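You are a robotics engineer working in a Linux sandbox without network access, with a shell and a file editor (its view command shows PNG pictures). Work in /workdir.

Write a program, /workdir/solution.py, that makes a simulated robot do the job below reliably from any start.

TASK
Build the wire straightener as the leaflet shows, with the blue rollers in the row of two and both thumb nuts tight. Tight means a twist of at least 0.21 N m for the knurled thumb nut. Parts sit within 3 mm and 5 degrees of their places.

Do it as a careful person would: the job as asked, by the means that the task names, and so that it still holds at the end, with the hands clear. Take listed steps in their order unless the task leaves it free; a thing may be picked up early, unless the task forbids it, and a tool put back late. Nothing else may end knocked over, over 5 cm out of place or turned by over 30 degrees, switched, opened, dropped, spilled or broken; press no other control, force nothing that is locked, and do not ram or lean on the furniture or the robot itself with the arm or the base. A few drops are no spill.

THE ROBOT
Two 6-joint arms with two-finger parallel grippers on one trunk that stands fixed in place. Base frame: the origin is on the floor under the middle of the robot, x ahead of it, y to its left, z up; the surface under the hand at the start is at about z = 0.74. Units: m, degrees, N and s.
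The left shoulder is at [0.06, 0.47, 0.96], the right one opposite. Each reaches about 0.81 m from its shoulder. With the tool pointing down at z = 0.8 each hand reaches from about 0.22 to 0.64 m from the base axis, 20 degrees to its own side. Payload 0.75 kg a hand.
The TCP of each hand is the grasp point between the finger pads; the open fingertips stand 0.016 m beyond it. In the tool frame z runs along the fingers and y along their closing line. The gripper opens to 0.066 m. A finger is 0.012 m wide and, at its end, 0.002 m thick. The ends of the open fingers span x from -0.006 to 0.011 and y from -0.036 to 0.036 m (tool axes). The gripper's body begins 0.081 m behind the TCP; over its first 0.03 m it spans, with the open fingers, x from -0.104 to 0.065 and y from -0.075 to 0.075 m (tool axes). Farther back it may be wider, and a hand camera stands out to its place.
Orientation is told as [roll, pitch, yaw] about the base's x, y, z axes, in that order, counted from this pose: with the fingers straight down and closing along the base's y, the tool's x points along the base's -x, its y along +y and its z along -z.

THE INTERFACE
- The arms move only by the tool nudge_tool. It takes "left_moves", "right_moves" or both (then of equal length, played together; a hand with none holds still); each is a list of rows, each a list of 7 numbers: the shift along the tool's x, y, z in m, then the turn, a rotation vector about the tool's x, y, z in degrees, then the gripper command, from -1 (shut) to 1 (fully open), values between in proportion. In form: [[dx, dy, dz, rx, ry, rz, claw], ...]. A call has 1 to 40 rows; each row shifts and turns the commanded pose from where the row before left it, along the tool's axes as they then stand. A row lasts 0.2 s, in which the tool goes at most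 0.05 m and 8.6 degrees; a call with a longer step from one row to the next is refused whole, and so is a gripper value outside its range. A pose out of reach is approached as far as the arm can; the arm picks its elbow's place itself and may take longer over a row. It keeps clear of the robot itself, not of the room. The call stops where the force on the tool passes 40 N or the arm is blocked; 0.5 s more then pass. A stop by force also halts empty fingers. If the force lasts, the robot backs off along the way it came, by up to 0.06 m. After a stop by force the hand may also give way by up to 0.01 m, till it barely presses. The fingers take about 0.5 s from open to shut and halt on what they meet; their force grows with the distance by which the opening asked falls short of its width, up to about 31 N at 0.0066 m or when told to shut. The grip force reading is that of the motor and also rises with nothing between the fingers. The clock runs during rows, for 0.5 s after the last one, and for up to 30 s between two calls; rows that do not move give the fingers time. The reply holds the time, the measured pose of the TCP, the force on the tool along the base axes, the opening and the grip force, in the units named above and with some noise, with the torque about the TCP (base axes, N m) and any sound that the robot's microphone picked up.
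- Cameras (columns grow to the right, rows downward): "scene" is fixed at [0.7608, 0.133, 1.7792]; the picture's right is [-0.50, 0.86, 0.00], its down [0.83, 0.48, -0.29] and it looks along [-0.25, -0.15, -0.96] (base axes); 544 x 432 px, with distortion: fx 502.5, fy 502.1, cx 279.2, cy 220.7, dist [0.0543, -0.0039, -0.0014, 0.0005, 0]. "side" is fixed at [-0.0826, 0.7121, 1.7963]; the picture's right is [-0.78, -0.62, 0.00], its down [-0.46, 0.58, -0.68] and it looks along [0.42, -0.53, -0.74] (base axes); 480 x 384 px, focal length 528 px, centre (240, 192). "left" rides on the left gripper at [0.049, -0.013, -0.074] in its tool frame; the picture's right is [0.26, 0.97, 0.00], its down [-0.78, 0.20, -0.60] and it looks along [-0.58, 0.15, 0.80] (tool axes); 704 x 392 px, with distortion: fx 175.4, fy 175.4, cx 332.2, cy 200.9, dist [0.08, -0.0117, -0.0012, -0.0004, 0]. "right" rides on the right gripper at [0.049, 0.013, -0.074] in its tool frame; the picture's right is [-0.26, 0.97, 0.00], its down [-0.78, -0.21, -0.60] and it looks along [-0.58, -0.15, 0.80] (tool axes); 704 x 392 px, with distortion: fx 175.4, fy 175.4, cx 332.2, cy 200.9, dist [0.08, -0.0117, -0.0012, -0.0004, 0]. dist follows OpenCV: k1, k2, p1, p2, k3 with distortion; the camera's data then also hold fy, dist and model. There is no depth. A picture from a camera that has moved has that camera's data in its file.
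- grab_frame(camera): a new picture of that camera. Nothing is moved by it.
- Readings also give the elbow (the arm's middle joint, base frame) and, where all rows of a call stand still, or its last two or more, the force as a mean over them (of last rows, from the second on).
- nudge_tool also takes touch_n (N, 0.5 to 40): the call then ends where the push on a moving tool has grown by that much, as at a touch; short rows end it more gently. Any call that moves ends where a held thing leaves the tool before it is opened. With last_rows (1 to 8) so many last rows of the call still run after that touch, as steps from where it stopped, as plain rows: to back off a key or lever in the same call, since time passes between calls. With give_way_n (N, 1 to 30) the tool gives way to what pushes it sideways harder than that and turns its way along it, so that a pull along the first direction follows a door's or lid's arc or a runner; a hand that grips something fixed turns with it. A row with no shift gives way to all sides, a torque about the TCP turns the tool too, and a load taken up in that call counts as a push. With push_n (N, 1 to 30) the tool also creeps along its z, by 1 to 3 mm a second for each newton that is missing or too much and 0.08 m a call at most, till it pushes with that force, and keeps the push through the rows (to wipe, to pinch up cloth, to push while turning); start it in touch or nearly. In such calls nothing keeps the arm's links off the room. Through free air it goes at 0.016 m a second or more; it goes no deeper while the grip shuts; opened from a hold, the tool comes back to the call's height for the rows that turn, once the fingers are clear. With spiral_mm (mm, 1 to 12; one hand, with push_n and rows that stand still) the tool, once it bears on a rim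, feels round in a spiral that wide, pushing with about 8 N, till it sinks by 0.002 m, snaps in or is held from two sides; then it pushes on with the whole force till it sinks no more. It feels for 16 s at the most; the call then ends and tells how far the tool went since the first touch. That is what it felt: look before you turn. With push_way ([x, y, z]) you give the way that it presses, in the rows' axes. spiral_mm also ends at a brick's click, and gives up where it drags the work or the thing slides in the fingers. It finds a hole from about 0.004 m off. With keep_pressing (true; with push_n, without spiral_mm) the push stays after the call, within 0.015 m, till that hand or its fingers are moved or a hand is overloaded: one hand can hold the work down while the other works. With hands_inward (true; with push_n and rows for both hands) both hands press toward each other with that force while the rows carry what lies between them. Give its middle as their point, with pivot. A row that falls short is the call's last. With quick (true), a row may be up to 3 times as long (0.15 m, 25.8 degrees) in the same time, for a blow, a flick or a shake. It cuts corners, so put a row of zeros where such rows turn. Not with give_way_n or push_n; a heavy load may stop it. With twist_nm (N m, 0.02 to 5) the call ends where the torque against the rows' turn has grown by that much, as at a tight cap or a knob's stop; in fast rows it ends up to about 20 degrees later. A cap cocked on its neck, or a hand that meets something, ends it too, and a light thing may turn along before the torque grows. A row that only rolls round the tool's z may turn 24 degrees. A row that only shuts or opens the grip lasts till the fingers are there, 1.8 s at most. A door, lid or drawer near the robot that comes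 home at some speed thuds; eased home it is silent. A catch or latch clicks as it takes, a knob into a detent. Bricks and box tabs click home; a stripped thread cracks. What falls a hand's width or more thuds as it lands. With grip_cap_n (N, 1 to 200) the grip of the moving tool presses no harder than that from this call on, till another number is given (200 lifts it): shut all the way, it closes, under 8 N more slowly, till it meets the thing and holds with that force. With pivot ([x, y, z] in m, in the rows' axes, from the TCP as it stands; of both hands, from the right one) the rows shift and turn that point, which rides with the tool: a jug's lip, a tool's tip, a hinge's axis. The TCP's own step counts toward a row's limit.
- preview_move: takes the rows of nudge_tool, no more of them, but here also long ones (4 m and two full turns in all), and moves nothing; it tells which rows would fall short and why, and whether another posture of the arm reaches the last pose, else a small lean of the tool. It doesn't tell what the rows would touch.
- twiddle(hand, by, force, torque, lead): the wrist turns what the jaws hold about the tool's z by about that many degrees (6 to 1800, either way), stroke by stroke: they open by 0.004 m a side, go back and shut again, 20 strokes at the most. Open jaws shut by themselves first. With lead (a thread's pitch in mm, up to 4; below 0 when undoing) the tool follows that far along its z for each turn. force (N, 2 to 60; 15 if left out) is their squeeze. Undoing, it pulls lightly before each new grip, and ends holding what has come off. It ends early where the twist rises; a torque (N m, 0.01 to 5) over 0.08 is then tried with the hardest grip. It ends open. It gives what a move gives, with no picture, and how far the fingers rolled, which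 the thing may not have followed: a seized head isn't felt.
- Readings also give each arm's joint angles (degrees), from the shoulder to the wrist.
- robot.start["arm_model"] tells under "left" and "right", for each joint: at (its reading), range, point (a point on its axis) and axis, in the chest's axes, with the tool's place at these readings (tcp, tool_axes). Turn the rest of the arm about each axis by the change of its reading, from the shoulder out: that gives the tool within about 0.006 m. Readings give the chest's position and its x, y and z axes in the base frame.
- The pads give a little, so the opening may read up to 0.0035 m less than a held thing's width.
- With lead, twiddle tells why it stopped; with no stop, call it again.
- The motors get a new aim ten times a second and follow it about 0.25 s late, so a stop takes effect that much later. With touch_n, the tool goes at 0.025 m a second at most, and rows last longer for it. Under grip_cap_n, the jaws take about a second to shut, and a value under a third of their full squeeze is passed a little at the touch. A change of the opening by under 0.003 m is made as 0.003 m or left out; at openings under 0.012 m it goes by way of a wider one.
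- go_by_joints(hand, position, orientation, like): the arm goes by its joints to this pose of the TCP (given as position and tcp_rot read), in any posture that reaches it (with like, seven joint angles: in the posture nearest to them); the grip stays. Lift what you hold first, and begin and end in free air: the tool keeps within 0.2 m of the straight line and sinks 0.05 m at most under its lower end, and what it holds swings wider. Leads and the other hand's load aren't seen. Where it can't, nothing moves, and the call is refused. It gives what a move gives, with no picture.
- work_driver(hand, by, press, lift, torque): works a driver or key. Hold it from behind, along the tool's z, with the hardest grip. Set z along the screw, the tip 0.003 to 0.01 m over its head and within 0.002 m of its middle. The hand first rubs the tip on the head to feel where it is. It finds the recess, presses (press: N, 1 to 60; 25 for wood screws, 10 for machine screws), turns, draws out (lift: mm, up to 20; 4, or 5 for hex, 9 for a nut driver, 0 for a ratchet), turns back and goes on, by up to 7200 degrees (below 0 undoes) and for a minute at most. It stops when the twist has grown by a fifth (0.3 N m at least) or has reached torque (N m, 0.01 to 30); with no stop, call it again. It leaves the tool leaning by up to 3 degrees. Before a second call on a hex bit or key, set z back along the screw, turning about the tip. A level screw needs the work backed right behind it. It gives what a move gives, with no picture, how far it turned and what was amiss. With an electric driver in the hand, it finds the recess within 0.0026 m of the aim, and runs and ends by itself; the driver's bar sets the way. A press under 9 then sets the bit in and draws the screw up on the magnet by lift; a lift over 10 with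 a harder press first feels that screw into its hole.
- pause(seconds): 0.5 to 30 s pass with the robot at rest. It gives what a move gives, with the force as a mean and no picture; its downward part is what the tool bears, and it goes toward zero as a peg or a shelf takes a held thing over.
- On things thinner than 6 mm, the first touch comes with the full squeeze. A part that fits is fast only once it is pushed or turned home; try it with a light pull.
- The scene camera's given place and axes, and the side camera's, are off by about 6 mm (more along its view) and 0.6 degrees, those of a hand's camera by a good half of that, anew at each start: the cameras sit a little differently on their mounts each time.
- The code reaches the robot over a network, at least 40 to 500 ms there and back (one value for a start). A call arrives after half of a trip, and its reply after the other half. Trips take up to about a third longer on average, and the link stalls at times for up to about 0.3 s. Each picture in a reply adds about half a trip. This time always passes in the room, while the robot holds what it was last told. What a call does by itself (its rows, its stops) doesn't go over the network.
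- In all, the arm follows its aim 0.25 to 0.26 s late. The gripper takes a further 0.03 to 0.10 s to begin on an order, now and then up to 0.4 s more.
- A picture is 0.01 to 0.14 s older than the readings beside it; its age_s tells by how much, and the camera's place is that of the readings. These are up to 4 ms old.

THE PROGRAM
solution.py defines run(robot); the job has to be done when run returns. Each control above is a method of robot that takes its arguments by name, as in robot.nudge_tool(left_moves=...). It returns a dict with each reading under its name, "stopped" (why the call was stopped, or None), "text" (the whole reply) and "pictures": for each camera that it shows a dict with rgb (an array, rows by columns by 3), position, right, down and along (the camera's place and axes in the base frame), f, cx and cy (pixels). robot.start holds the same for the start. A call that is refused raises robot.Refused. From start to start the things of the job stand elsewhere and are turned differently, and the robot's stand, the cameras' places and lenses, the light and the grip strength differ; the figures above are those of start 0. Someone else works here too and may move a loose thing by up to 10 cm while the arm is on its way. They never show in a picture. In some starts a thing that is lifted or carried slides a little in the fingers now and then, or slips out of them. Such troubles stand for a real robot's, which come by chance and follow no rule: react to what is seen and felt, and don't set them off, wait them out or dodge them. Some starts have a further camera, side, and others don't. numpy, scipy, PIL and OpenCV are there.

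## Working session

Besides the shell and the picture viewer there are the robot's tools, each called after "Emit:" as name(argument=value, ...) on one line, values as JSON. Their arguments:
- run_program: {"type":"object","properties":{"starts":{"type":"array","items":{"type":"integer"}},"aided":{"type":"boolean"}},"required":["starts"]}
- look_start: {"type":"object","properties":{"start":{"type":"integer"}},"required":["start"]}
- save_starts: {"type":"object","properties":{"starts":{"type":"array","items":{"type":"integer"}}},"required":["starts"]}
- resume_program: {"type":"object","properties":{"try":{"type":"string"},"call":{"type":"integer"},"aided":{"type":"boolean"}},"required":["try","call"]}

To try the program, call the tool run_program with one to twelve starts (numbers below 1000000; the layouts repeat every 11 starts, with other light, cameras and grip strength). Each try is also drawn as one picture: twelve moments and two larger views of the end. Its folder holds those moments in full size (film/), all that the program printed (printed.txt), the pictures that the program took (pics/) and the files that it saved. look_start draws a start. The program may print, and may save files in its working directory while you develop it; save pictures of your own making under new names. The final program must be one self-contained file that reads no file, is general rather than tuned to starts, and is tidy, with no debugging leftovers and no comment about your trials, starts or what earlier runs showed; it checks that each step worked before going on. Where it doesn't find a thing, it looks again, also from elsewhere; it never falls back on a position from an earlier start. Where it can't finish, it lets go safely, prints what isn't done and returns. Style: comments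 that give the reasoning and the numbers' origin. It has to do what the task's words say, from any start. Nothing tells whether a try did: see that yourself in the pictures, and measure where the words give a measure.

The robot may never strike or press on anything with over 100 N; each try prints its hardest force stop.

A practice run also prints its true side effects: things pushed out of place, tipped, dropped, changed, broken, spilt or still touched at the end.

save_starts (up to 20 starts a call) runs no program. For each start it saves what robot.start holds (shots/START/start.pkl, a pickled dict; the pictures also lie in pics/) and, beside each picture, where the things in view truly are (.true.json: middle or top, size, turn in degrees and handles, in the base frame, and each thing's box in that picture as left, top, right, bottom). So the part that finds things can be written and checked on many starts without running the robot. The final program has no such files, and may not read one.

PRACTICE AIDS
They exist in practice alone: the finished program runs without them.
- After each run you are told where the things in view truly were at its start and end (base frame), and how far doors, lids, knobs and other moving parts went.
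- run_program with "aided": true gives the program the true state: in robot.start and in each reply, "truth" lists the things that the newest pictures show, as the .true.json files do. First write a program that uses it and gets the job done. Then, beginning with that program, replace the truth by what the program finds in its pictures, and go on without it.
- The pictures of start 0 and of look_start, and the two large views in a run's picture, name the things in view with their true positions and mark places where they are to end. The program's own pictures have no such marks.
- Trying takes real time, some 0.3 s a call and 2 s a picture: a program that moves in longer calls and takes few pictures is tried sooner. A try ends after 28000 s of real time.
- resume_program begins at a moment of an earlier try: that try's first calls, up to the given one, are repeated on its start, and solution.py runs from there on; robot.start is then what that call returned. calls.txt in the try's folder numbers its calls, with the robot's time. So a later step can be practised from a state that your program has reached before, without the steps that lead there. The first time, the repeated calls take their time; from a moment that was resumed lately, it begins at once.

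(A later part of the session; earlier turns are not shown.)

```bash
cd /workdir/dev; cat src/a_geometry.py src/b_shapes.py
```

```text
from functools import cached_property, lru_cache

import cv2
import numpy as np
from scipy.spatial.transform import Rotation

cv2.setNumThreads(1)
EX, EY, EZ = np.eye(3)
rad, deg, norm = np.radians, np.degrees, np.linalg.norm


# ============================================================================ geometry

def rx(a):
    c, s = np.cos(a), np.sin(a)
    return np.array([[1, 0, 0], [0, c, -s], [0, s, c]])


def ry(a):
    c, s = np.cos(a), np.sin(a)
    return np.array([[c, 0, s], [0, 1, 0], [-s, 0, c]])


def rz(a):
    c, s = np.cos(a), np.sin(a)
    return np.array([[c, -s, 0], [s, c, 0], [0, 0, 1]])


def turn(vector):
    return cv2.Rodrigues(np.asarray(vector, float))[0]


def turn_of(R):
    return Rotation.from_matrix(R).as_rotvec()


def unit(v):
    return v / (norm(v, axis=-1, keepdims=True) + 1e-12)


def angle_between(a, b):
    return np.arccos(np.clip(a @ b, -1, 1))


def turn_onto(a, b):
    """The shortest turn that takes the direction a to the direction b."""
    return turn(unit(np.cross(a, b)) * angle_between(a, b))


def wrap(a):
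    return (a + np.pi) % (2 * np.pi) - np.pi


def heading(a):
    """Level unit vector(s) at the azimuth a."""
    return np.stack([np.cos(a), np.sin(a), np.zeros_like(a)], -1)


def azimuth(v):
    return np.arctan2(v[1], v[0])


def ramp(x, zero, one):
    """0 at `zero`, 1 at `one`, and clipped to -1 ... 1."""
    return np.clip((x - zero) / (one - zero), -1, 1)


def lattice(*axes):
    return np.stack(np.meshgrid(*axes, indexing='ij'), -1)


def spread(level, height, tilt, yaw):
    """A covariance of a pose from standard deviations in m and degrees."""
    return np.diag(np.r_[level, level, height, rad([tilt, tilt, yaw])] ** 2)


# ============================================================================ the things

class Shape:
    """A solid of upright cylinders (x, y, foot, top, radius) and boxes (half x, half y, foot, top).

    `holes` (x, y, foot, top, radius) only add their rims to the edges that a camera may see.
    """

    def __init__(self, rounds=(), boxes=(), holes=(), step=0.002, top_only=False):
        self.rounds, self.boxes, self.holes, self.step = rounds, boxes, holes, step
        rows = []                   # point, tangent, and the side from which it shows (0: any)
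        for x, y, foot, top, r in rounds:
            rows += self.rim(x, y, foot, r, 0) + self.rim(x, y, top, r, 0)
        for a, b, foot, top in boxes:
            for z in (top,) if top_only else (foot, top):
                for s in (-1, 1):
                    rows += self.stroke([-a, s * b, z], [a, s * b, z]) + self.stroke([s * a, -b, z], [s * a, b, z])
        self.skin = np.array([row[:3] for row in rows])
        for x, y, foot, top, r in holes:
            rows += self.rim(x, y, foot, r, -1) + self.rim(x, y, top, r, 1)
        self.fixed = np.array(rows)
        self.radius = norm(self.skin, axis=1).max()

    def rim(self, x, y, z, r, side):
        count = max(12, int(2 * np.pi * r / self.step))
        return [np.r_[e * r + [x, y, z], -e[1], e[0], 0, side] for e in heading(np.arange(count) * 2 * np.pi / count)]

    def stroke(self, a, b):
        way = np.subtract(b, a)
        count = max(1, round(norm(way) / self.step))
        return [np.r_[a + way * (k + 0.5) / count, unit(way), 0] for k in range(count)]

    def edges(self, eye):
        """Points and tangents of the edges and outlines that show from `eye` (own frame)."""
        rows = [self.fixed[self.fixed[:, 6] * (eye[2] - self.fixed[:, 2]) >= 0, :6]]
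        for x, y, foot, top, r in self.rounds:
            away = np.hypot(eye[0] - x, eye[1] - y)
            if away > 1.2 * r:
                count = max(1, round((top - foot) / self.step))
                limbs = np.zeros((2, count, 6))
                sides = np.arctan2(eye[1] - y, eye[0] - x) + np.arccos(r / away) * np.array([[-1], [1]])
                limbs[..., :3] = heading(sides) * r + [x, y, 0]
                limbs[..., 2], limbs[..., 5] = foot + (top - foot) * (np.arange(count) + 0.5) / count, 1
                rows.append(limbs.reshape(-1, 6))
        rows = np.concatenate(rows)
        rows = rows[self.depth(eye, rows[:, :3] - eye, shrink=0.0002) > 1]
        return rows[:, :3], rows[:, 3:]

    def depth(self, eye, rays, shrink=0.0):
        """How many ray lengths from `eye` each ray enters the solid; inf for a miss."""
        rays = np.where(abs(rays) < 1e-9, 1e-9, rays)
        nearest = np.full(rays.shape[:-1], np.inf)

        def slab(k, low, high):
            a, b = (low + shrink - eye[k]) / rays[..., k], (high - shrink - eye[k]) / rays[..., k]
            return np.minimum(a, b), np.maximum(a, b)

        spans = [(slab(0, -a, a), slab(1, -b, b), slab(2, foot, top)) for a, b, foot, top in self.boxes]
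        flat = rays[..., 0] ** 2 + rays[..., 1] ** 2
        for x, y, foot, top, r in self.rounds:
            middle = ((x - eye[0]) * rays[..., 0] + (y - eye[1]) * rays[..., 1]) / flat
            square = middle ** 2 - ((x - eye[0]) ** 2 + (y - eye[1]) ** 2 - (r - shrink) ** 2) / flat
            half = np.sqrt(np.maximum(square, 0))
            spans.append(((middle - half, middle + half), slab(2, foot, top)))
        for span in spans:
            enter, leave = np.maximum.reduce([s[0] for s in span]), np.minimum.reduce([s[1] for s in span])
            nearest = np.where((enter < leave) & (enter > 0), np.minimum(nearest, enter), nearest)
        return nearest

    def distance(self, X):
        """Distance of the points X (own frame) from the solid, below 0 inside."""
        nearest = np.inf
        outside = [[np.hypot(X[..., 0] - x, X[..., 1] - y) - r, abs(X[..., 2] - (foot + top) / 2) - (top - foot) / 2]
                   for x, y, foot, top, r in self.rounds]
        outside += [[abs(X[..., 0]) - a, abs(X[..., 1]) - b, abs(X[..., 2] - (foot + top) / 2) - (top - foot) / 2]
                    for a, b, foot, top in self.boxes]
        for by in map(np.array, outside):
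            nearest = np.minimum(nearest, np.sqrt((np.maximum(by, 0) ** 2).sum(0)) + np.minimum(by.max(0), 0))
        return nearest


def turned(steps, bore=None):
    """A lathe part about its middle, from (length, diameter) steps in mm, foot first."""
    heights = np.cumsum([0] + [length for length, _ in steps]) / 1000
    heights -= heights[-1] / 2
    rounds = [(0, 0, heights[k], heights[k + 1], d / 2000) for k, (_, d) in enumerate(steps)]
    return Shape(rounds, holes=[(0, 0, heights[0], heights[-1], bore / 2000)] if bore else [])


# All sizes were measured in the hand cameras' pictures and between the fingers.
TABLE = 0.740
DECK = 0.758                        # the top of the two trays, and of the base
HOLES = np.array([(-.056, .015, 0), (0, .015, 0), (.056, .015, 0), (-.028, -.015, 0), (.028, -.015, 0)])
POSTS = np.array([(-.094, 0, 0), (.094, 0, 0)])
PLATE_ON_BATTENS = 0.7703
SHOULDER_OF_POST, TOP_OF_POST = 0.0245, 0.0415
ROLLER = turned([(5.5, 36), (5, 30), (5.5, 36)], bore=17)
SHAPES = {
    'axle': turned([(12, 9.8), (4, 18), (20, 12), (9, 7.2)]),
    'bush': turned([(3, 22), (17, 16)], bore=12),
    'white': ROLLER,
    'blue': ROLLER,
    'nut': turned([(6, 16), (9, 28)], bore=8.5),
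    'plate': Shape(boxes=[(.108, .026, -.003, .003)], step=0.003,
                   holes=[(x, y, -.003, .003, .005) for x, y, _ in np.r_[HOLES, POSTS]]),
    'base': Shape([(x, y, *size) for x, y, _ in POSTS
                   for size in ((0, SHOULDER_OF_POST, .0075), (SHOULDER_OF_POST, TOP_OF_POST, .004))],
                  [(.108, .038, TABLE - DECK, 0)], [(x, y, TABLE - DECK, 0, .006) for x, y, _ in HOLES],
                  step=0.003, top_only=True),
    'post': Shape([(0, 0, 0, SHOULDER_OF_POST, .0075), (0, 0, SHOULDER_OF_POST, TOP_OF_POST, .004)]),
    'tray': Shape(boxes=[(.1, .13, TABLE - DECK, 0)], step=0.006),
    'platform': Shape(boxes=[(.2, .7, -.2, 0)], step=0.1),
    'leaflet': Shape(boxes=[(.002, .21, 0, .3)], step=0.02),
}


class Thing:
    """A shape at a place."""

    def __init__(self, kind, p, R=np.eye(3), shape=None):
        self.kind, self.p, self.R, self.shape = kind, np.array(p, float), R, shape or SHAPES[kind]

    def at(self, p, R):
        return Thing(self.kind, p, R, self.shape)

    def nudged(self, x):
        """Shifted by x[:3] and turned about its origin by x[3:], both along the base axes."""
        return self.at(self.p + x[:3], turn(x[3:]) @ self.R)

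    def own(self, X):
        return (X - self.p) @ self.R

    def world(self, X):
        return X @ self.R.T + self.p

    def distance(self, X):
        return self.shape.distance(self.own(X))

    def near(self, X, margin):
        """Which of the points X lie within `margin` of the thing."""
        low, high = self.bounds
        near = ((X > low - margin) & (X < high + margin)).all(-1)
        near[near] = self.distance(X[near]) < margin
        return near

    def depth(self, eye, rays):
        return self.shape.depth(self.own(eye), rays @ self.R)

    def inside(self, p, R):
        """The same thing, told in the frame p, R."""
        return self.at((self.p - p) @ R, R.T @ self.R)

    def carried(self, p, R):
        """The reverse of `inside`."""
        return self.at(p + R @ self.p, R @ self.R)

    @cached_property
    def bounds(self):
        skin = self.world(self.shape.skin)
        return skin.min(0), skin.max(0)

    @property
    def foot(self):
        return self.bounds[0][2]

    def resting_on(self, level):
        return self.at(self.p + EZ * (level - self.foot), self.R)

    @property
    def tilt(self):
        return angle_between(self.R[:, 2], EZ)
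```

```bash
cd /workdir/dev; cat src/c_kinematics.py
```

```text
# ============================================================================ the arms' geometry

# From robot.start["arm_model"]: waist, shoulder, elbow, forearm roll, wrist pitch, wrist roll.
SIGN = {'left': -1, 'right': 1}
SHOULDER = {side: np.array([0.06, -0.47 * s, 0.96]) for side, s in SIGN.items()}
UPPER_ARM, FOREARM, HAND = np.array([0.05955, 0, 0.3]), 0.3, 0.1998
TOOL_DOWN = np.diag([-1.0, 1.0, -1.0])
# The hand cameras' given places and axes in the tool frame.
MOUNT = {'left': (np.array([.04859, -.01267, -.07382]), turn(rad([-31.18, -23.91, 72.37]))),
         'right': (np.array([.04839, .01263, -.07328]), turn(rad([-25.72, -33.26, 100.74])))}


def chain(side, q):
    """The tool's place and axes at the joint angles q, and each joint's point and axis."""
    s, shoulder = SIGN[side], SHOULDER[side]
    R1 = rz(s * q[0])
    R2 = R1 @ ry(q[1])
    R3 = R2 @ ry(q[2])
    R4 = R3 @ rz(s * q[3])
    R5 = R4 @ ry(q[4])
    R6 = R5 @ rz(s * q[5])
    elbow = shoulder + R2 @ UPPER_ARM
    wrist = elbow + R3[:, 2] * FOREARM
    points = np.array([shoulder, shoulder, elbow, elbow, wrist, wrist])
    axes = np.array([EZ * s, R1[:, 1], R2[:, 1], R3[:, 2] * s, R4[:, 1], R5[:, 2] * s])
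    return wrist + R6[:, 2] * HAND, R6, points, axes


def joints_for(side, p, R):
    """Joint angles for a tool pose, with the elbow up and the wrist bent down."""
    s, w = SIGN[side], p - R[:, 2] * HAND - SHOULDER[side]
    upper, crook = norm(UPPER_ARM), np.arctan2(UPPER_ARM[0], UPPER_ARM[2])
    bend = np.arccos(np.clip((w @ w - upper ** 2 - FOREARM ** 2) / (2 * upper * FOREARM), -1, 1))
    lift = np.arctan2(norm(w[:2]), w[2]) - np.arctan2(FOREARM * np.sin(bend), upper + FOREARM * np.cos(bend))
    M = (rz(azimuth(w)) @ ry(lift + bend)).T @ R
    return np.array([s * azimuth(w), lift - crook, bend + crook, s * azimuth(M[:, 2]),
                     np.arccos(np.clip(M[2, 2], -1, 1)), s * np.arctan2(M[2, 1], -M[2, 0])])


def read_joints(reply, side):
    """Joint angles from the pose readings, which are finer than the joint readings."""
    R = Rotation.from_euler('xyz', reply[side + '_tcp_rot'], degrees=True).as_matrix() @ TOOL_DOWN
    return joints_for(side, np.array(reply[side + '_position'], float), R)


def leeway(q):
    """By how many degrees q keeps off a stretched elbow, a straight wrist and the joints' ends."""
    q = deg(q)
    return min(q[2] - 30, 150 - q[2], q[4] - 14, 118 - q[4], 150 - abs(q[3]), 165 - abs(q[5]), 68 - q[1])


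def tool_axes(way, lean, roll=0.0):
    """Fingers down, leaning by `lean` toward the azimuth `way`; unrolled, the camera trails."""
    return rz(way) @ ry(-lean) @ TOOL_DOWN @ rz(roll)


def bearing(side, p):
    return azimuth(p - SHOULDER[side])


def finger(gap, side):
    """Corners of a finger's cross sections in the tool frame, from the tip back to its carriage."""
    sections = [(.017, -.002, .008, 0, .002), (-.004, -.006, .0135, .001, .008), (-.03, -.011, .021, .003, .016),
                (-.055, -.015, .031, .005, .03), (-.078, -.015, .026, .007, .035)]
    return np.array([[(x, side * (gap / 2 + y), z) for x in (low, high) for y in (inner, outer)]
                     for z, low, high, inner, outer in sections])


def gravity_torques(side, q):
    """Rough torques of the links' weight about the joints (N m), to scale their sag."""
    _, R, points, axes = chain(side, q)
    masses = [(1, points[1:3].mean(0), .8), (2, points[3:5].mean(0), .7), (5, points[4] + R @ [-.01, 0, .09], .8)]
    torques = np.zeros(6)
    for last, centre, mass in masses:
        lever = centre - points[:last + 1]
        torques[:last + 1] += 9.8 * mass * (lever[:, 0] * axes[:last + 1, 1] - lever[:, 1] * axes[:last + 1, 0])
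    return torques


class Calibration:
    """A Kalman filter for where the hands truly are, with the base and the two trays as landmarks.

    Per arm: 6 joint zeros, 4 sags, the root's pose, the camera's pose on the hand, 6 joint gains.
    Per landmark: x, y and yaw.
    """
    MARKS = {'base': slice(56, 59), 'left': slice(59, 62), 'right': slice(62, 65)}
    ARM = np.r_[.01, .012, .012, .04, .04, .04, .0015, .003, .01, .01, [.005] * 3, .008, .008, .002,
                [.003] * 3, [.005] * 3, [.004] * 6]

    def __init__(self):
        self.P = np.diag(np.r_[self.ARM, self.ARM, np.ones(9)] ** 2)
        self.x = np.zeros(len(self.P))

    def part(self, side):
        first = len(self.ARM) * (side == 'right')
        return slice(first, first + len(self.ARM))

    def tool(self, side, q, about=None):
        """The true tool pose at the readings q; with `about`, also how the state moves the camera,
        as a shift of that point and a turn."""
        y = self.x[self.part(side)]
        load, swing = gravity_torques(side, q), q - [.7, .7, 1.2, 0, 1, 0]
        true = q + y[:6] + y[22:] * swing
        true[1:5] += y[6:10] * load[1:5]
        p, R, points, axes = chain(side, true)
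        root = turn(y[13:16])
        p, R = root @ (p - SHOULDER[side]) + SHOULDER[side] + y[10:13], root @ R
        if about is None:
            return p, R

        def turns(points, axes):
            return np.c_[np.cross(axes, about - points), axes].T

        joints, J = turns(points, axes), np.zeros((6, len(self.x)))
        J[:, self.part(side)] = np.c_[joints, (joints * load)[:, 1:5], np.eye(6)[:, :3], turns(SHOULDER[side], np.eye(3)),
                                      np.r_[R, np.zeros((3, 3))], turns(p + R @ MOUNT[side][0], R.T), joints * swing]
        return J

    def camera(self, side, q):
        y, (p, R) = self.x[self.part(side)], self.tool(side, q)
        return p + R @ (MOUNT[side][0] + y[16:19]), R @ turn(y[19:22]) @ MOUNT[side][1]

    def joints(self, side, p, R):
        """The readings at which the tool truly stands at p, R."""
        q = joints_for(side, p, R)
        for _ in range(3):
            (true_p, true_R), (read_p, read_R) = self.tool(side, q), chain(side, q)[:2]
            q = joints_for(side, read_p + p - true_p, R @ true_R.T @ read_R)
        return q

    def update(self, J, prior, x, posterior):
        """Take in a fit x of J @ state that began with the covariance `prior`."""
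        K = self.P @ J.T @ np.linalg.inv(prior)
        self.x += K @ x
        self.P -= K @ (prior - posterior) @ K.T
        self.P = (self.P + self.P.T) / 2

    def mark(self, name):
        x, y, yaw = self.x[self.MARKS[name]]
        return Thing('base' if name == 'base' else 'tray', [x, y, DECK], rz(yaw))

    def set_mark(self, name, thing, shift, twist):
        k = self.MARKS[name]
        self.x[k] = *thing.p[:2], azimuth(thing.R[:, 0])
        self.P[k], self.P[:, k] = 0, 0
        self.P[k, k] = np.diag([shift, shift, rad(twist)]) ** 2

    def sighting(self, view, name):
        """How the state moves a landmark against the camera, and the covariance of that."""
        J = -self.tool(view.side, view.q, about=self.mark(name).p)
        J[[0, 1, 5], self.MARKS[name]] = np.eye(3)
        # Play in the gears leaves about 0.5 mm and 0.12 degrees in each picture that no state explains.
        return J, J @ self.P @ J.T + spread(0.0005, 0.0005, 0.12, 0.12)
```

```bash
cd /workdir/dev; cat src/d_vision.py
```

```text
# ============================================================================ pictures

def sample(image, u, outside=0.0):
    """The image's values at the pixels u (any shape, last axis column and row)."""
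    flat = np.asarray(u, np.float32).reshape(-1, u.shape[-2], 2)
    got = cv2.remap(image, flat, None, cv2.INTER_LINEAR, borderValue=(outside,) * 4)
    return got.reshape(u.shape[:-1] + image.shape[2:])


def blur(image, sigma):
    return cv2.GaussianBlur(image, (0, 0), sigma)


STRETCH = np.float32([1.7, 1.7, 1.4])      # steel on the mat differs by little more than its colour
COLOURED = ('axle', 'bush', 'white', 'blue', 'nut', 'plate')


class View:
    """A picture with its camera. For a hand camera, `place` puts it where the calibration has it."""

    def __init__(self, picture, side=None, gap=None):
        U, _, V = np.linalg.svd(np.array([picture[k] for k in ('right', 'down', 'along')], float).T)
        self.rgb, self.p, self.R = np.asarray(picture['rgb']), np.array(picture['position'], float), U @ V
        self.f = np.array([picture['f'], picture.get('fy', picture['f'])], float)
        self.c = np.array([picture['cx'], picture['cy']], float)
        self.lens = np.array(picture.get('dist', np.zeros(5)), float)
        self.side, self.gap, self.cached = side, gap, (None, None)
        self.greys = []                             # the trays and the base
        if side:
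            self.rgb = self.rgb[:290]               # below that there are only the fingers
            R = self.R @ MOUNT[side][1].T
            self.q = joints_for(side, self.p - R @ MOUNT[side][0], R)

    def place(self, cal):
        self.tool = cal.tool(self.side, self.q)
        self.p, self.R = cal.camera(self.side, self.q)
        self.greys = [cal.mark(name) for name in cal.MARKS]
        return self

    def distort(self, a, b):
        k1, k2, p1, p2, k3 = self.lens
        r = np.minimum(a * a + b * b, 5.5)          # the lens model folds back beyond the picture's corners
        gain = 1 + r * (k1 + r * (k2 + r * k3)) + 2 * p1 * b + 2 * p2 * a
        return np.stack([a * gain + p2 * r, b * gain + p1 * r], -1)

    def pixel(self, X):
        x = (X - self.p) @ self.R
        ahead = np.maximum(x[..., 2], 1e-3)
        return self.distort(x[..., 0] / ahead, x[..., 1] / ahead) * self.f + self.c

    def moves(self, X, origin):
        """The pixels of X, and how they move with a shift of X and a turn about `origin`."""
        u = self.pixel(X)
        shift = (self.pixel(X[:, None] + 1e-5 * np.eye(3)) - u[:, None]).transpose(0, 2, 1) / 1e-5
        return u, np.concatenate([shift, np.cross((X - origin)[:, None], shift)], 2)

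    @cached_property
    def log(self):
        """Log red and log blue over green, and log brightness, so that an edge in shadow is as
        strong as one in the light; all three scaled by STRETCH."""
        mix = np.float32([[1, 0, 1 / 3], [-1, -1, 1 / 3], [0, 1, 1 / 3]]) * STRETCH
        return np.log(blur(self.rgb.astype(np.float32), 0.7) + 16) @ mix

    @cached_property
    def free(self):
        """1 where the fingers don't hide the scene."""
        mask = np.ones(self.rgb.shape[:2], np.uint8)
        for side in (-1, 1) if self.side else ():
            corners = finger(self.gap, side)
            for k in range(len(corners) - 1):
                u = self.pixel(corners[k:k + 2].reshape(-1, 3) @ self.tool[1].T + self.tool[0])
                cv2.fillConvexPoly(mask, cv2.convexHull(u.clip(-5000, 5000).astype(np.int32)), 0)
        return cv2.erode(mask, np.ones((5, 5), np.uint8), borderValue=0)

    def tint(self):
        """Log red and log blue over green, and log brightness, balanced on the green mat.

        Whatever the light, grey lies 0.19 and 0.15 above the mat in the first two.
        """
        red, blue, light = np.moveaxis(self.log / STRETCH, 2, 0)
        mat = (red + blue < -0.2) & (red < -0.03) & (blue < 0) & (light > 4.2)
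        if mat.sum() < 500:
            return red - 0.03, blue + 0.05, light - 4.8
        return red - np.median(red[mat]) - 0.18, blue - np.median(blue[mat]) - 0.14, light - np.median(light[mat])

    @cached_property
    def grain(self):
        """The edges' directions as doubled angles, of length 1 wherever an edge stands out of the noise."""
        gx, gy = cv2.Sobel(self.log, -1, 1, 0, scale=1 / 8), cv2.Sobel(self.log, -1, 0, 1, scale=1 / 8)
        xx, yy, xy = (gx * gx).sum(2), (gy * gy).sum(2), (gx * gy).sum(2)
        return np.dstack([xx - yy, 2 * xy]) * (self.free / (xx + yy + 0.04 ** 2))[..., None]

    def contrast(self):
        """The tint less that of the background: a wide median, which keeps the trays' edges."""
        small = cv2.resize(self.log, None, fx=0.25, fy=0.25, interpolation=cv2.INTER_AREA)
        hidden = cv2.resize(np.float32(self.free), small.shape[1::-1], interpolation=cv2.INTER_AREA) < 0.9
        own, small = self.log / STRETCH, np.clip(small / STRETCH * [170, 170, 80] + [128, 128, -210], 0, 255)
        small[hidden] = 255 * (np.indices(hidden.shape).sum(0) % 2)[hidden, None]       # no weight in a median
        around = cv2.resize(np.float32(cv2.medianBlur(np.uint8(small + 0.5), 23)), own.shape[1::-1])
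        return np.moveaxis(own - (around - np.float32([128, 128, -210])) / np.float32([170, 170, 80]), 2, 0)

    def likeness(self, kind):
        """From -1 to 1: how much each pixel has the colour of that kind of thing."""
        red, blue, light = self.tint()
        if kind == 'blue':
            tests = [ramp(blue - red, 0.2, 0.35)]
        elif kind == 'plate':
            tests = [ramp(red, 0.45, 0.6), ramp(red + blue, 0.25, 0.4)]
        elif kind == 'bush':
            tests = [ramp(red, 0.08, 0.16), ramp(red - blue, 0.2, 0.35), ramp(red + blue, 0.45, 0.3)]
        elif kind == 'cloth':
            tests = [ramp(red, -0.07, -0.02), ramp(-blue, 0.3, 0.45), ramp(red + blue, -0.05, -0.15)]
        elif kind == 'nut':
            tests = [ramp(red, -0.07, -0.02), ramp(red, 0.28, 0.2), ramp(-blue, 0.1, 0.2), ramp(red + blue, 0.0, -0.1)]
        elif kind == 'mat':
            tests = [ramp(-red, 0.08, 0.13), ramp(-blue, 0.03, 0.08)]
        else:
            # Steel and white plastic are grey: that stands out on the mat, and their shine does on a tray.
            redder, bluer, lighter = self.contrast()
            tests = [ramp(np.maximum(-red, -blue), 0.14, 0.08), ramp(abs(red - blue), 0.2, 0.12)]
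            if kind == 'white':
                tests += [ramp(lighter, 0.15, 0.35), ramp(light, -0.1, 0.1)]
            else:
                on_mat = np.min([ramp(redder + bluer, 0.12, 0.22), ramp(lighter, -0.7, -0.4), 1 - 2 * self.showing(self.greys)], 0)
                tests += [np.maximum(on_mat, ramp(lighter, 0.15, 0.35))]
        like = np.float32(np.min(tests, 0))
        if kind in ('nut', 'bush'):
            like[(self.rgb[..., 1] > 245) & (like < 0)] = 0        # a glare has no colour
        return like * self.free

    def showing(self, things):
        """1 where the picture has one of these things, give or take 2 mm."""
        rows, columns = self.rgb.shape[:2]
        u = lattice(np.arange(1.5, columns, 4), np.arange(1.5, rows, 4)).transpose(1, 0, 2)
        x = cv2.undistortPoints(((u - self.c) / self.f).reshape(-1, 1, 2), np.eye(3), self.lens).reshape(u.shape)
        rays = np.dstack([x, np.ones(u.shape[:2])]) @ self.R.T
        hit = np.zeros(u.shape[:2], np.float32)
        for thing in things:
            hit[thing.shape.depth(thing.own(self.p), rays @ thing.R, shrink=-0.002) < np.inf] = 1
        return cv2.resize(hit, None, fx=4, fy=4)[:rows, :columns]

    def layers(self, kind, sigma):
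        """Edge directions and colour likeness in one image, blurred for a search in coarse steps."""
        if self.cached[0] != (kind, sigma):
            colour = self.likeness(kind) if kind in COLOURED else np.zeros_like(self.grain[..., 0])
            self.cached = (kind, sigma), blur(np.dstack([self.grain * max(1.0, sigma / 1.5), colour]), sigma)
        return self.cached[1]


def visible_edges(thing, view, others=()):
    X, T = thing.shape.edges(thing.own(view.p))
    X, T = thing.world(X), T @ thing.R.T
    shown = sample(view.free, view.pixel(X)) > 0.5 if len(X) else np.zeros(0, bool)
    for other in others:
        shown &= other.depth(view.p, X - view.p) > 0.99
        if thing.kind == 'tray':        # its edges are faint, and easily mistaken for a neighbour's
            shown &= other.distance(X) > 0.012
    return X[shown], T[shown]


def fit_edges(thing, views, prior, spans, others=(), start=np.zeros(6)):
    """Pull the thing's edges onto the nearest edges in the views, looking `spans` pixels to each side.

    `prior` is the covariance of its pose. Gives the shift and turn, their covariance, and the
    numbers of edge points that were met and that should show.
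    """
    x, weight = start.copy(), np.linalg.inv(prior)
    for span in spans:
        now, steps, rows = thing.nudged(x), np.arange(-span - 1, span + 1.01, 0.5), [np.zeros((0, 8))]
        for view in views:
            X, T = visible_edges(now, view, others)
            if len(X) == 0:
                continue
            u, J = view.moves(X, now.p)
            along = np.einsum('nij,nj->ni', J[..., :3], T)
            normal = unit(along[:, ::-1] * [1, -1])
            profile = sample(view.log, u[:, None] + steps[:, None] * normal[:, None])
            slope, t, i = norm(profile[:, 2:] - profile[:, :-2], axis=2), steps[1:-1], np.arange(len(u))
            before, here, after = slope[:, :-2], slope[:, 1:-1], slope[:, 2:]
            peaks = np.minimum(here, 0.25) * (here >= before) * (here >= after) * np.exp(-0.5 * (t[1:-1] / span) ** 2)
            k = peaks.argmax(1)
            a, b, c = before[i, k], here[i, k], after[i, k]
            offset = t[k + 1] + 0.25 * (a - c) / np.minimum(a - 2 * b + c, -1e-6)
            # An edge counts by its contrast, and only if it runs the way the model's does.
            grain = sample(view.grain, u + offset.clip(-span, span)[:, None] * normal)
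            fits = grain[:, 0] * (normal[:, 0] ** 2 - normal[:, 1] ** 2) + grain[:, 1] * 2 * normal.prod(1)
            trust = (peaks[i, k] > 0) * ramp(fits, 0.2, 0.7).clip(0)
            rows.append(np.c_[np.einsum('ni,nij->nj', normal, J), np.where(trust > 0, offset, 0), trust])
        rows = np.concatenate(rows)
        J, offset, trust, step = rows[:, :6], rows[:, 6], rows[:, 7], np.zeros(6)
        for scale in np.geomspace(span, max(span / 4, 0.6), 5):
            w = trust / 0.6 ** 2 / (1 + ((offset - J @ step) / scale) ** 2) ** 2
            H = J.T @ (J * w[:, None]) + weight
            step = np.linalg.solve(H, J.T @ (w * offset) - weight @ x)
        x += step
    return x, np.linalg.inv(H), (trust * (abs(offset - J @ step) < 1)).sum(), len(offset)


def template(thing, view, others=(), cells=17):
    """Pixels on the thing's edges, on its faces and just around it, how they move with it,
    the edges' doubled directions and the weights of the colours."""
    X, T = visible_edges(thing, view, others)
    steps = np.linspace(-1, 1, cells) * (thing.shape.radius + 0.004)
    rays = thing.p - view.p + lattice(steps, steps) @ np.linalg.svd((thing.p - view.p)[None])[2][1:]
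    depth = thing.depth(view.p, rays)
    faces = depth < np.inf
    halo = (cv2.dilate(np.uint8(faces), np.ones((1 + cells // 12 * 2,) * 2, np.uint8)) > 0) & ~faces
    depth[~faces] = 1
    Y = view.p + rays * depth[..., None]
    own = thing.own(Y)
    for x, y, _, _, r in thing.shape.holes:
        faces &= np.hypot(own[..., 0] - x, own[..., 1] - y) > r
    for other in others:
        clear = other.depth(view.p, rays) > np.where(halo, 0.9, depth)
        faces, halo = faces & clear, halo & clear
    u, J = view.moves(np.r_[X, Y[faces], Y[halo]], thing.p)
    a, b = unit(np.einsum('nij,nj->ni', J[:len(X), :, :3], T)).T
    colours = np.r_[np.ones(faces.sum()), np.full(halo.sum(), -0.5)] * 4 / cells ** 2
    return u, J, np.float32(np.c_[b * b - a * a, -2 * a * b]), np.float32(colours)


def agreement(view, kind, sigma, u, directions):
    """For a template at the pixels u: how well each edge point is met, and the colour's likeness at the others."""
    seen, count = sample(view.layers(kind, sigma), u), len(directions)
    return np.maximum(seen[..., :count, 0] * directions[:, 0] + seen[..., :count, 1] * directions[:, 1], 0), seen[..., count:, 2]


def match(thing, views, moves, sigma, others=(), cells=17):
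    """How well the views show the thing after each of the small `moves` (shift, turn)."""
    score = np.zeros(len(moves))
    for view in views:
        u, J, directions, colours = template(thing, view, others, cells)
        if len(u):
            moved = (moves @ J.reshape(-1, 6).T).reshape(len(moves), -1, 2) + u
            edges, like = agreement(view, thing.kind, sigma, moved, directions)
            # Any clutter meets a quarter of an edge.
            score += (edges - 0.25).sum(1) * thing.shape.step / (6 * thing.shape.radius) + like @ colours
    return score / len(views)


def quality(thing, views, others=()):
    """The mean agreement of the edges, and by how much the colour inside exceeds that around; 1 at best."""
    got, most = np.zeros(3), np.full(3, 1e-9)
    for view in views:
        u, _, directions, colours = template(thing, view, others, 29)
        if len(u):
            edges, like = agreement(view, thing.kind, 0.6, u, directions)
            free, faces = sample(view.free, u)[len(edges):], colours > 0
            got += edges.sum(), like[faces].sum(), like[~faces].sum()
            most += len(edges), free[faces].sum(), free[~faces].sum()
    edges, inside, around = got / most
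    return edges, (inside - around) / 2


def locate(thing, views, prior, others=()):
    """fit_edges from the best of many random moves, where `prior` is too wide for the edges alone."""
    draws = np.random.default_rng(0).multivariate_normal(np.zeros(6), prior, 1500)
    scatter = max(np.median(norm(view.moves(thing.world(thing.shape.skin[::7]), thing.p)[1] @ draws[:20].T, axis=1))
                  for view in views)
    starts, spans = [np.zeros(6)], [3, 2, 2]
    if scatter > 2:
        sigma = 1.5 if scatter < 8 else 3.0
        scores = np.concatenate([match(thing, views, part, sigma, others) for part in np.split(1.3 * draws, 3)])
        starts += list(1.3 * draws[np.argsort(-scores)[:2 if scatter < 8 else 6]])
        spans = [4, 3, 2, 2] if scatter < 8 else [8, 6, 4, 3, 2, 2]
    weight = np.linalg.inv(prior)
    fits = [fit_edges(thing, views, prior, spans, others, x) for x in starts]
    return max(fits, key=lambda fit: fit[2] - fit[0] @ weight @ fit[0] / 2)


# ============================================================================ finding things

CELL = 0.003
TOP = lattice(np.arange(0.19, 0.85, CELL), np.arange(-0.66, 0.66, CELL), [0.0])[:, :, 0]     # the table in cells


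def best_place(patches, yaws, allowed=True):
    """Where a pattern fits best. A patch is a map and its rectangles (x0, x1, y0, y1, weight)."""
    best = (-np.inf,)
    reach = np.arange(-75, 76) * CELL
    for yaw in rad(yaws):
        x, y = np.moveaxis(lattice(reach, reach) @ rz(yaw)[:2, :2], -1, 0)
        score = 0
        for image, *rectangles in patches:
            inside = [((x0 < x) & (x < x1) & (y0 < y) & (y < y1), w) for x0, x1, y0, y1, w in rectangles]
            kernel = sum(mask * w / mask.sum() for mask, w in inside)
            score = score + cv2.filter2D(image, -1, kernel.astype(np.float32), borderType=cv2.BORDER_CONSTANT)
        score = np.where(allowed, score, -9)
        k = np.unravel_index(score.argmax(), score.shape)
        best = max(best, (score[k], yaw, k), key=lambda entry: entry[0])
    return best[0], TOP[best[2]], rz(best[1])


def framed(a, b, rim=0.015):
    """Rectangles that weigh the mean inside half sizes a, b against the mean of a rim around."""
    share = a * b / ((a + rim) * (b + rim) - a * b)
    return (-a, a, -b, b, 1 + share), (-a - rim, a + rim, -b - rim, b + rim, -1 - share)


def mosaic(views, image_of, z, hiding=()):
    """The mean of the views' images on the level z, from above; 0 where none shows it."""
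    total, weights = 0, 1e-3
    for view in views:
        rays = TOP + z * EZ - view.p
        u = view.pixel(view.p + rays)
        weight = sample(view.free, u) * (norm(rays, axis=2) < 0.3 if view.side else True)
        for thing in hiding:
            weight[weight > 0] = thing.depth(view.p, rays[weight > 0]) > 1
        total, weights = total + weight * sample(np.float32(image_of(view)), u), weights + weight
    return np.float32(total / weights)


def find_base(views, trays, hiding):
    """The base is neither mat nor tray, and mostly the brightest thing on the table."""
    bare = np.min([tray.distance(TOP + DECK * EZ) for tray in trays], 0) > 0.003
    solid = mosaic(views, lambda view: np.minimum(-view.likeness('mat'), ramp(view.tint()[2], -0.6, 0.4)), DECK, hiding)
    bright = mosaic(views, lambda view: ramp(view.tint()[2], 0.2, 0.4), DECK, hiding)
    image = np.where(bare, np.minimum(solid, (solid + bright) / 2), -1)
    score, p, R = best_place([(image, *framed(.108, .038))], range(0, 180, 4), (abs(TOP[..., 1]) < 0.27) & (TOP[..., 0] < 0.7))
    return score / 2, Thing('base', p + DECK * EZ, R)


def find_plate(views, hiding):
    red = mosaic(views, lambda view: view.likeness('plate'), PLATE_ON_BATTENS, hiding)
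    score, p, R = best_place([(red, *framed(.108, .026))], range(0, 180, 4), TOP[..., 0] < 0.7)
    return score / 2, Thing('plate', p + PLATE_ON_BATTENS * EZ, R)


def find_leaflet(views):
    """The leaflet leans back by 28 degrees; its lower edge is where paper meets mat."""
    solid = mosaic(views, lambda view: -view.likeness('mat'), TABLE)
    paper = np.minimum(solid, mosaic(views, lambda view: ramp(view.tint()[2], -0.3, -0.1), TABLE))
    ends = (0, .012, -.25, -.21, -.2), (0, .012, .21, .25, -.2)
    score, p, R = best_place([(paper, (0, .012, -.21, .21, .7), (0, .05, -.19, .19, .3)),
                              (solid, (-.02, 0, -.21, .21, -.6), *ends)], range(-30, 31, 2), TOP[..., 0] > 0.6)
    return score / 2, Thing('leaflet', p + TABLE * EZ, R @ ry(rad(28)))


def find_tray(views, side, hiding):
    solid = mosaic(views, lambda view: -view.likeness('mat'), DECK, hiding)
    dark = np.minimum(solid, mosaic(views, lambda view: ramp(view.tint()[2], 0.3, 0.1), DECK, hiding))
    score, p, R = best_place([(dark, (-.1, .1, -.13, .13, 1)), (solid, *framed(.1, .13))], range(-20, 21, 2),
                             (-SIGN[side] * TOP[..., 1] > 0.1) & (TOP[..., 0] > 0.32))
    return score / 3, Thing('tray', p + DECK * EZ, R)


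def find_cloth(views, hiding):
    """Whatever is yellow over more than a nut's width, as a heap 45 mm high; a list of one or none."""
    yellow = blur(mosaic(views, lambda view: view.likeness('cloth'), DECK, hiding), 1.5) > 0
    heap = TOP[::4, ::4][cv2.morphologyEx(np.uint8(yellow), cv2.MORPH_OPEN, np.ones((13, 13), np.uint8))[::4, ::4] > 0]
    heap = heap[heap[:, 1] < 0]
    if len(heap) == 0:
        return []
    middle = heap.mean(0)
    return [Thing('cloth', middle + TABLE * EZ, shape=Shape([(x, y, 0, .045, .009) for x, y, _ in heap - middle], step=0.02))]


def seeds(kind, views, open_ground):
    """Places where the views agree on a spot of that kind's colour, best first."""
    radius = {'axle': 0.007, 'bush': 0.01}.get(kind, 0.016)
    away = norm(lattice(*[np.arange(-12, 13) * CELL] * 2), axis=2)
    disc, ring = away < radius, (away > SHAPES[kind].radius + 0.003) & (away < SHAPES[kind].radius + 0.012)
    votes = [mosaic(views, lambda view: 0.5 + view.layers(kind, 1.5)[..., 2] / 2, z) for z in (0.748, 0.757, 0.768)]
    vote = cv2.filter2D(np.dstack(votes), -1, np.float32(disc / disc.sum() - 0.8 * ring / ring.sum())).max(2) * open_ground
    peaks = (vote > 0.15) & (vote >= cv2.dilate(vote, np.ones((9, 9), np.uint8)))
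    return TOP[peaks][np.argsort(-vote[peaks])]


def best_views(p, views, others=(), count=3):
    """The nearest views that show the surroundings of p."""
    X = p + lattice(*[[-0.012, 0.012]] * 2, [0.0]).reshape(-1, 3)

    def worth(view):
        shown = sample(view.free, view.pixel(X)) > 0
        for other in others:
            shown &= other.depth(view.p, X - view.p) > 0.9
        return shown.mean() ** 2 / norm(view.p - p)

    return [view for view in sorted(views, key=worth, reverse=True)[:count] if worth(view) > 1.5]


# The tilts (degrees) at which a part rests on a flat top, and those at which it may lean on an edge.
RESTING = {'axle': (0, 99), 'bush': (0, 100, 180), 'white': (0, 90), 'blue': (0, 90), 'nut': (0, 90, 180)}
LEANING = {'axle': (30, 55, 75, 120), 'bush': (30, 60, 130), 'white': (20, 42, 65), 'blue': (20, 42, 65), 'nut': (25, 55, 135)}
SYMMETRIC = ('white', 'blue')


def identify(kind, seed, views, levels, others=(), reach=0.012):
    """The pose of a part of that kind near `seed` that fits the views best, resting on one of the levels."""
    steps = np.linspace(-reach, reach, 11)
    moves = np.pad(lattice(steps, steps).reshape(-1, 2), ((0, 0), (0, 4)))
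    fits = []
    for tilts in (RESTING[kind][:1], RESTING[kind][1:], LEANING[kind]):
        guesses = []
        for level in levels:
            for tilt in tilts:
                count = 1 if tilt % 180 == 0 else int(4 + 16 * np.sin(rad(tilt)))
                for yaw in np.arange(count) * 2 * np.pi / count:
                    part = Thing(kind, seed, rz(yaw) @ ry(rad(tilt))).resting_on(level)
                    scores = match(part, views, moves, 1.5, others)
                    guesses.append((scores.max(), part.nudged(moves[scores.argmax()])))
        for _, part in sorted(guesses, key=lambda guess: -guess[0])[:1 if tilts == (0,) else 3]:
            upright = np.sin(part.tilt) < 0.01
            prior = spread(0.003, 0.001, 0.5, 0.5) if upright else spread(0.004, 0.002, 8, 8)
            part = part.nudged(fit_edges(part, views, prior, [3, 3, 2, 2], others)[0])
            # A pose with fewer freedoms is the likelier one at an equal fit.
            bonus = 0.12 if tilts == (0,) else 0.06 if tilts is not LEANING[kind] else 0
            fits.append((bonus + match(part, views, np.zeros((1, 6)), 0.6, others, 29)[0], part))
        part = max(fits, key=lambda fit: fit[0])[1]
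        edges, colour = quality(part, views, others)
        if edges > 0.6 and colour > 0.6:
            break
    if kind in SYMMETRIC and part.R[2, 2] < 0:
        part = part.at(part.p, part.R @ rx(np.pi))
    return part, edges, colour
```

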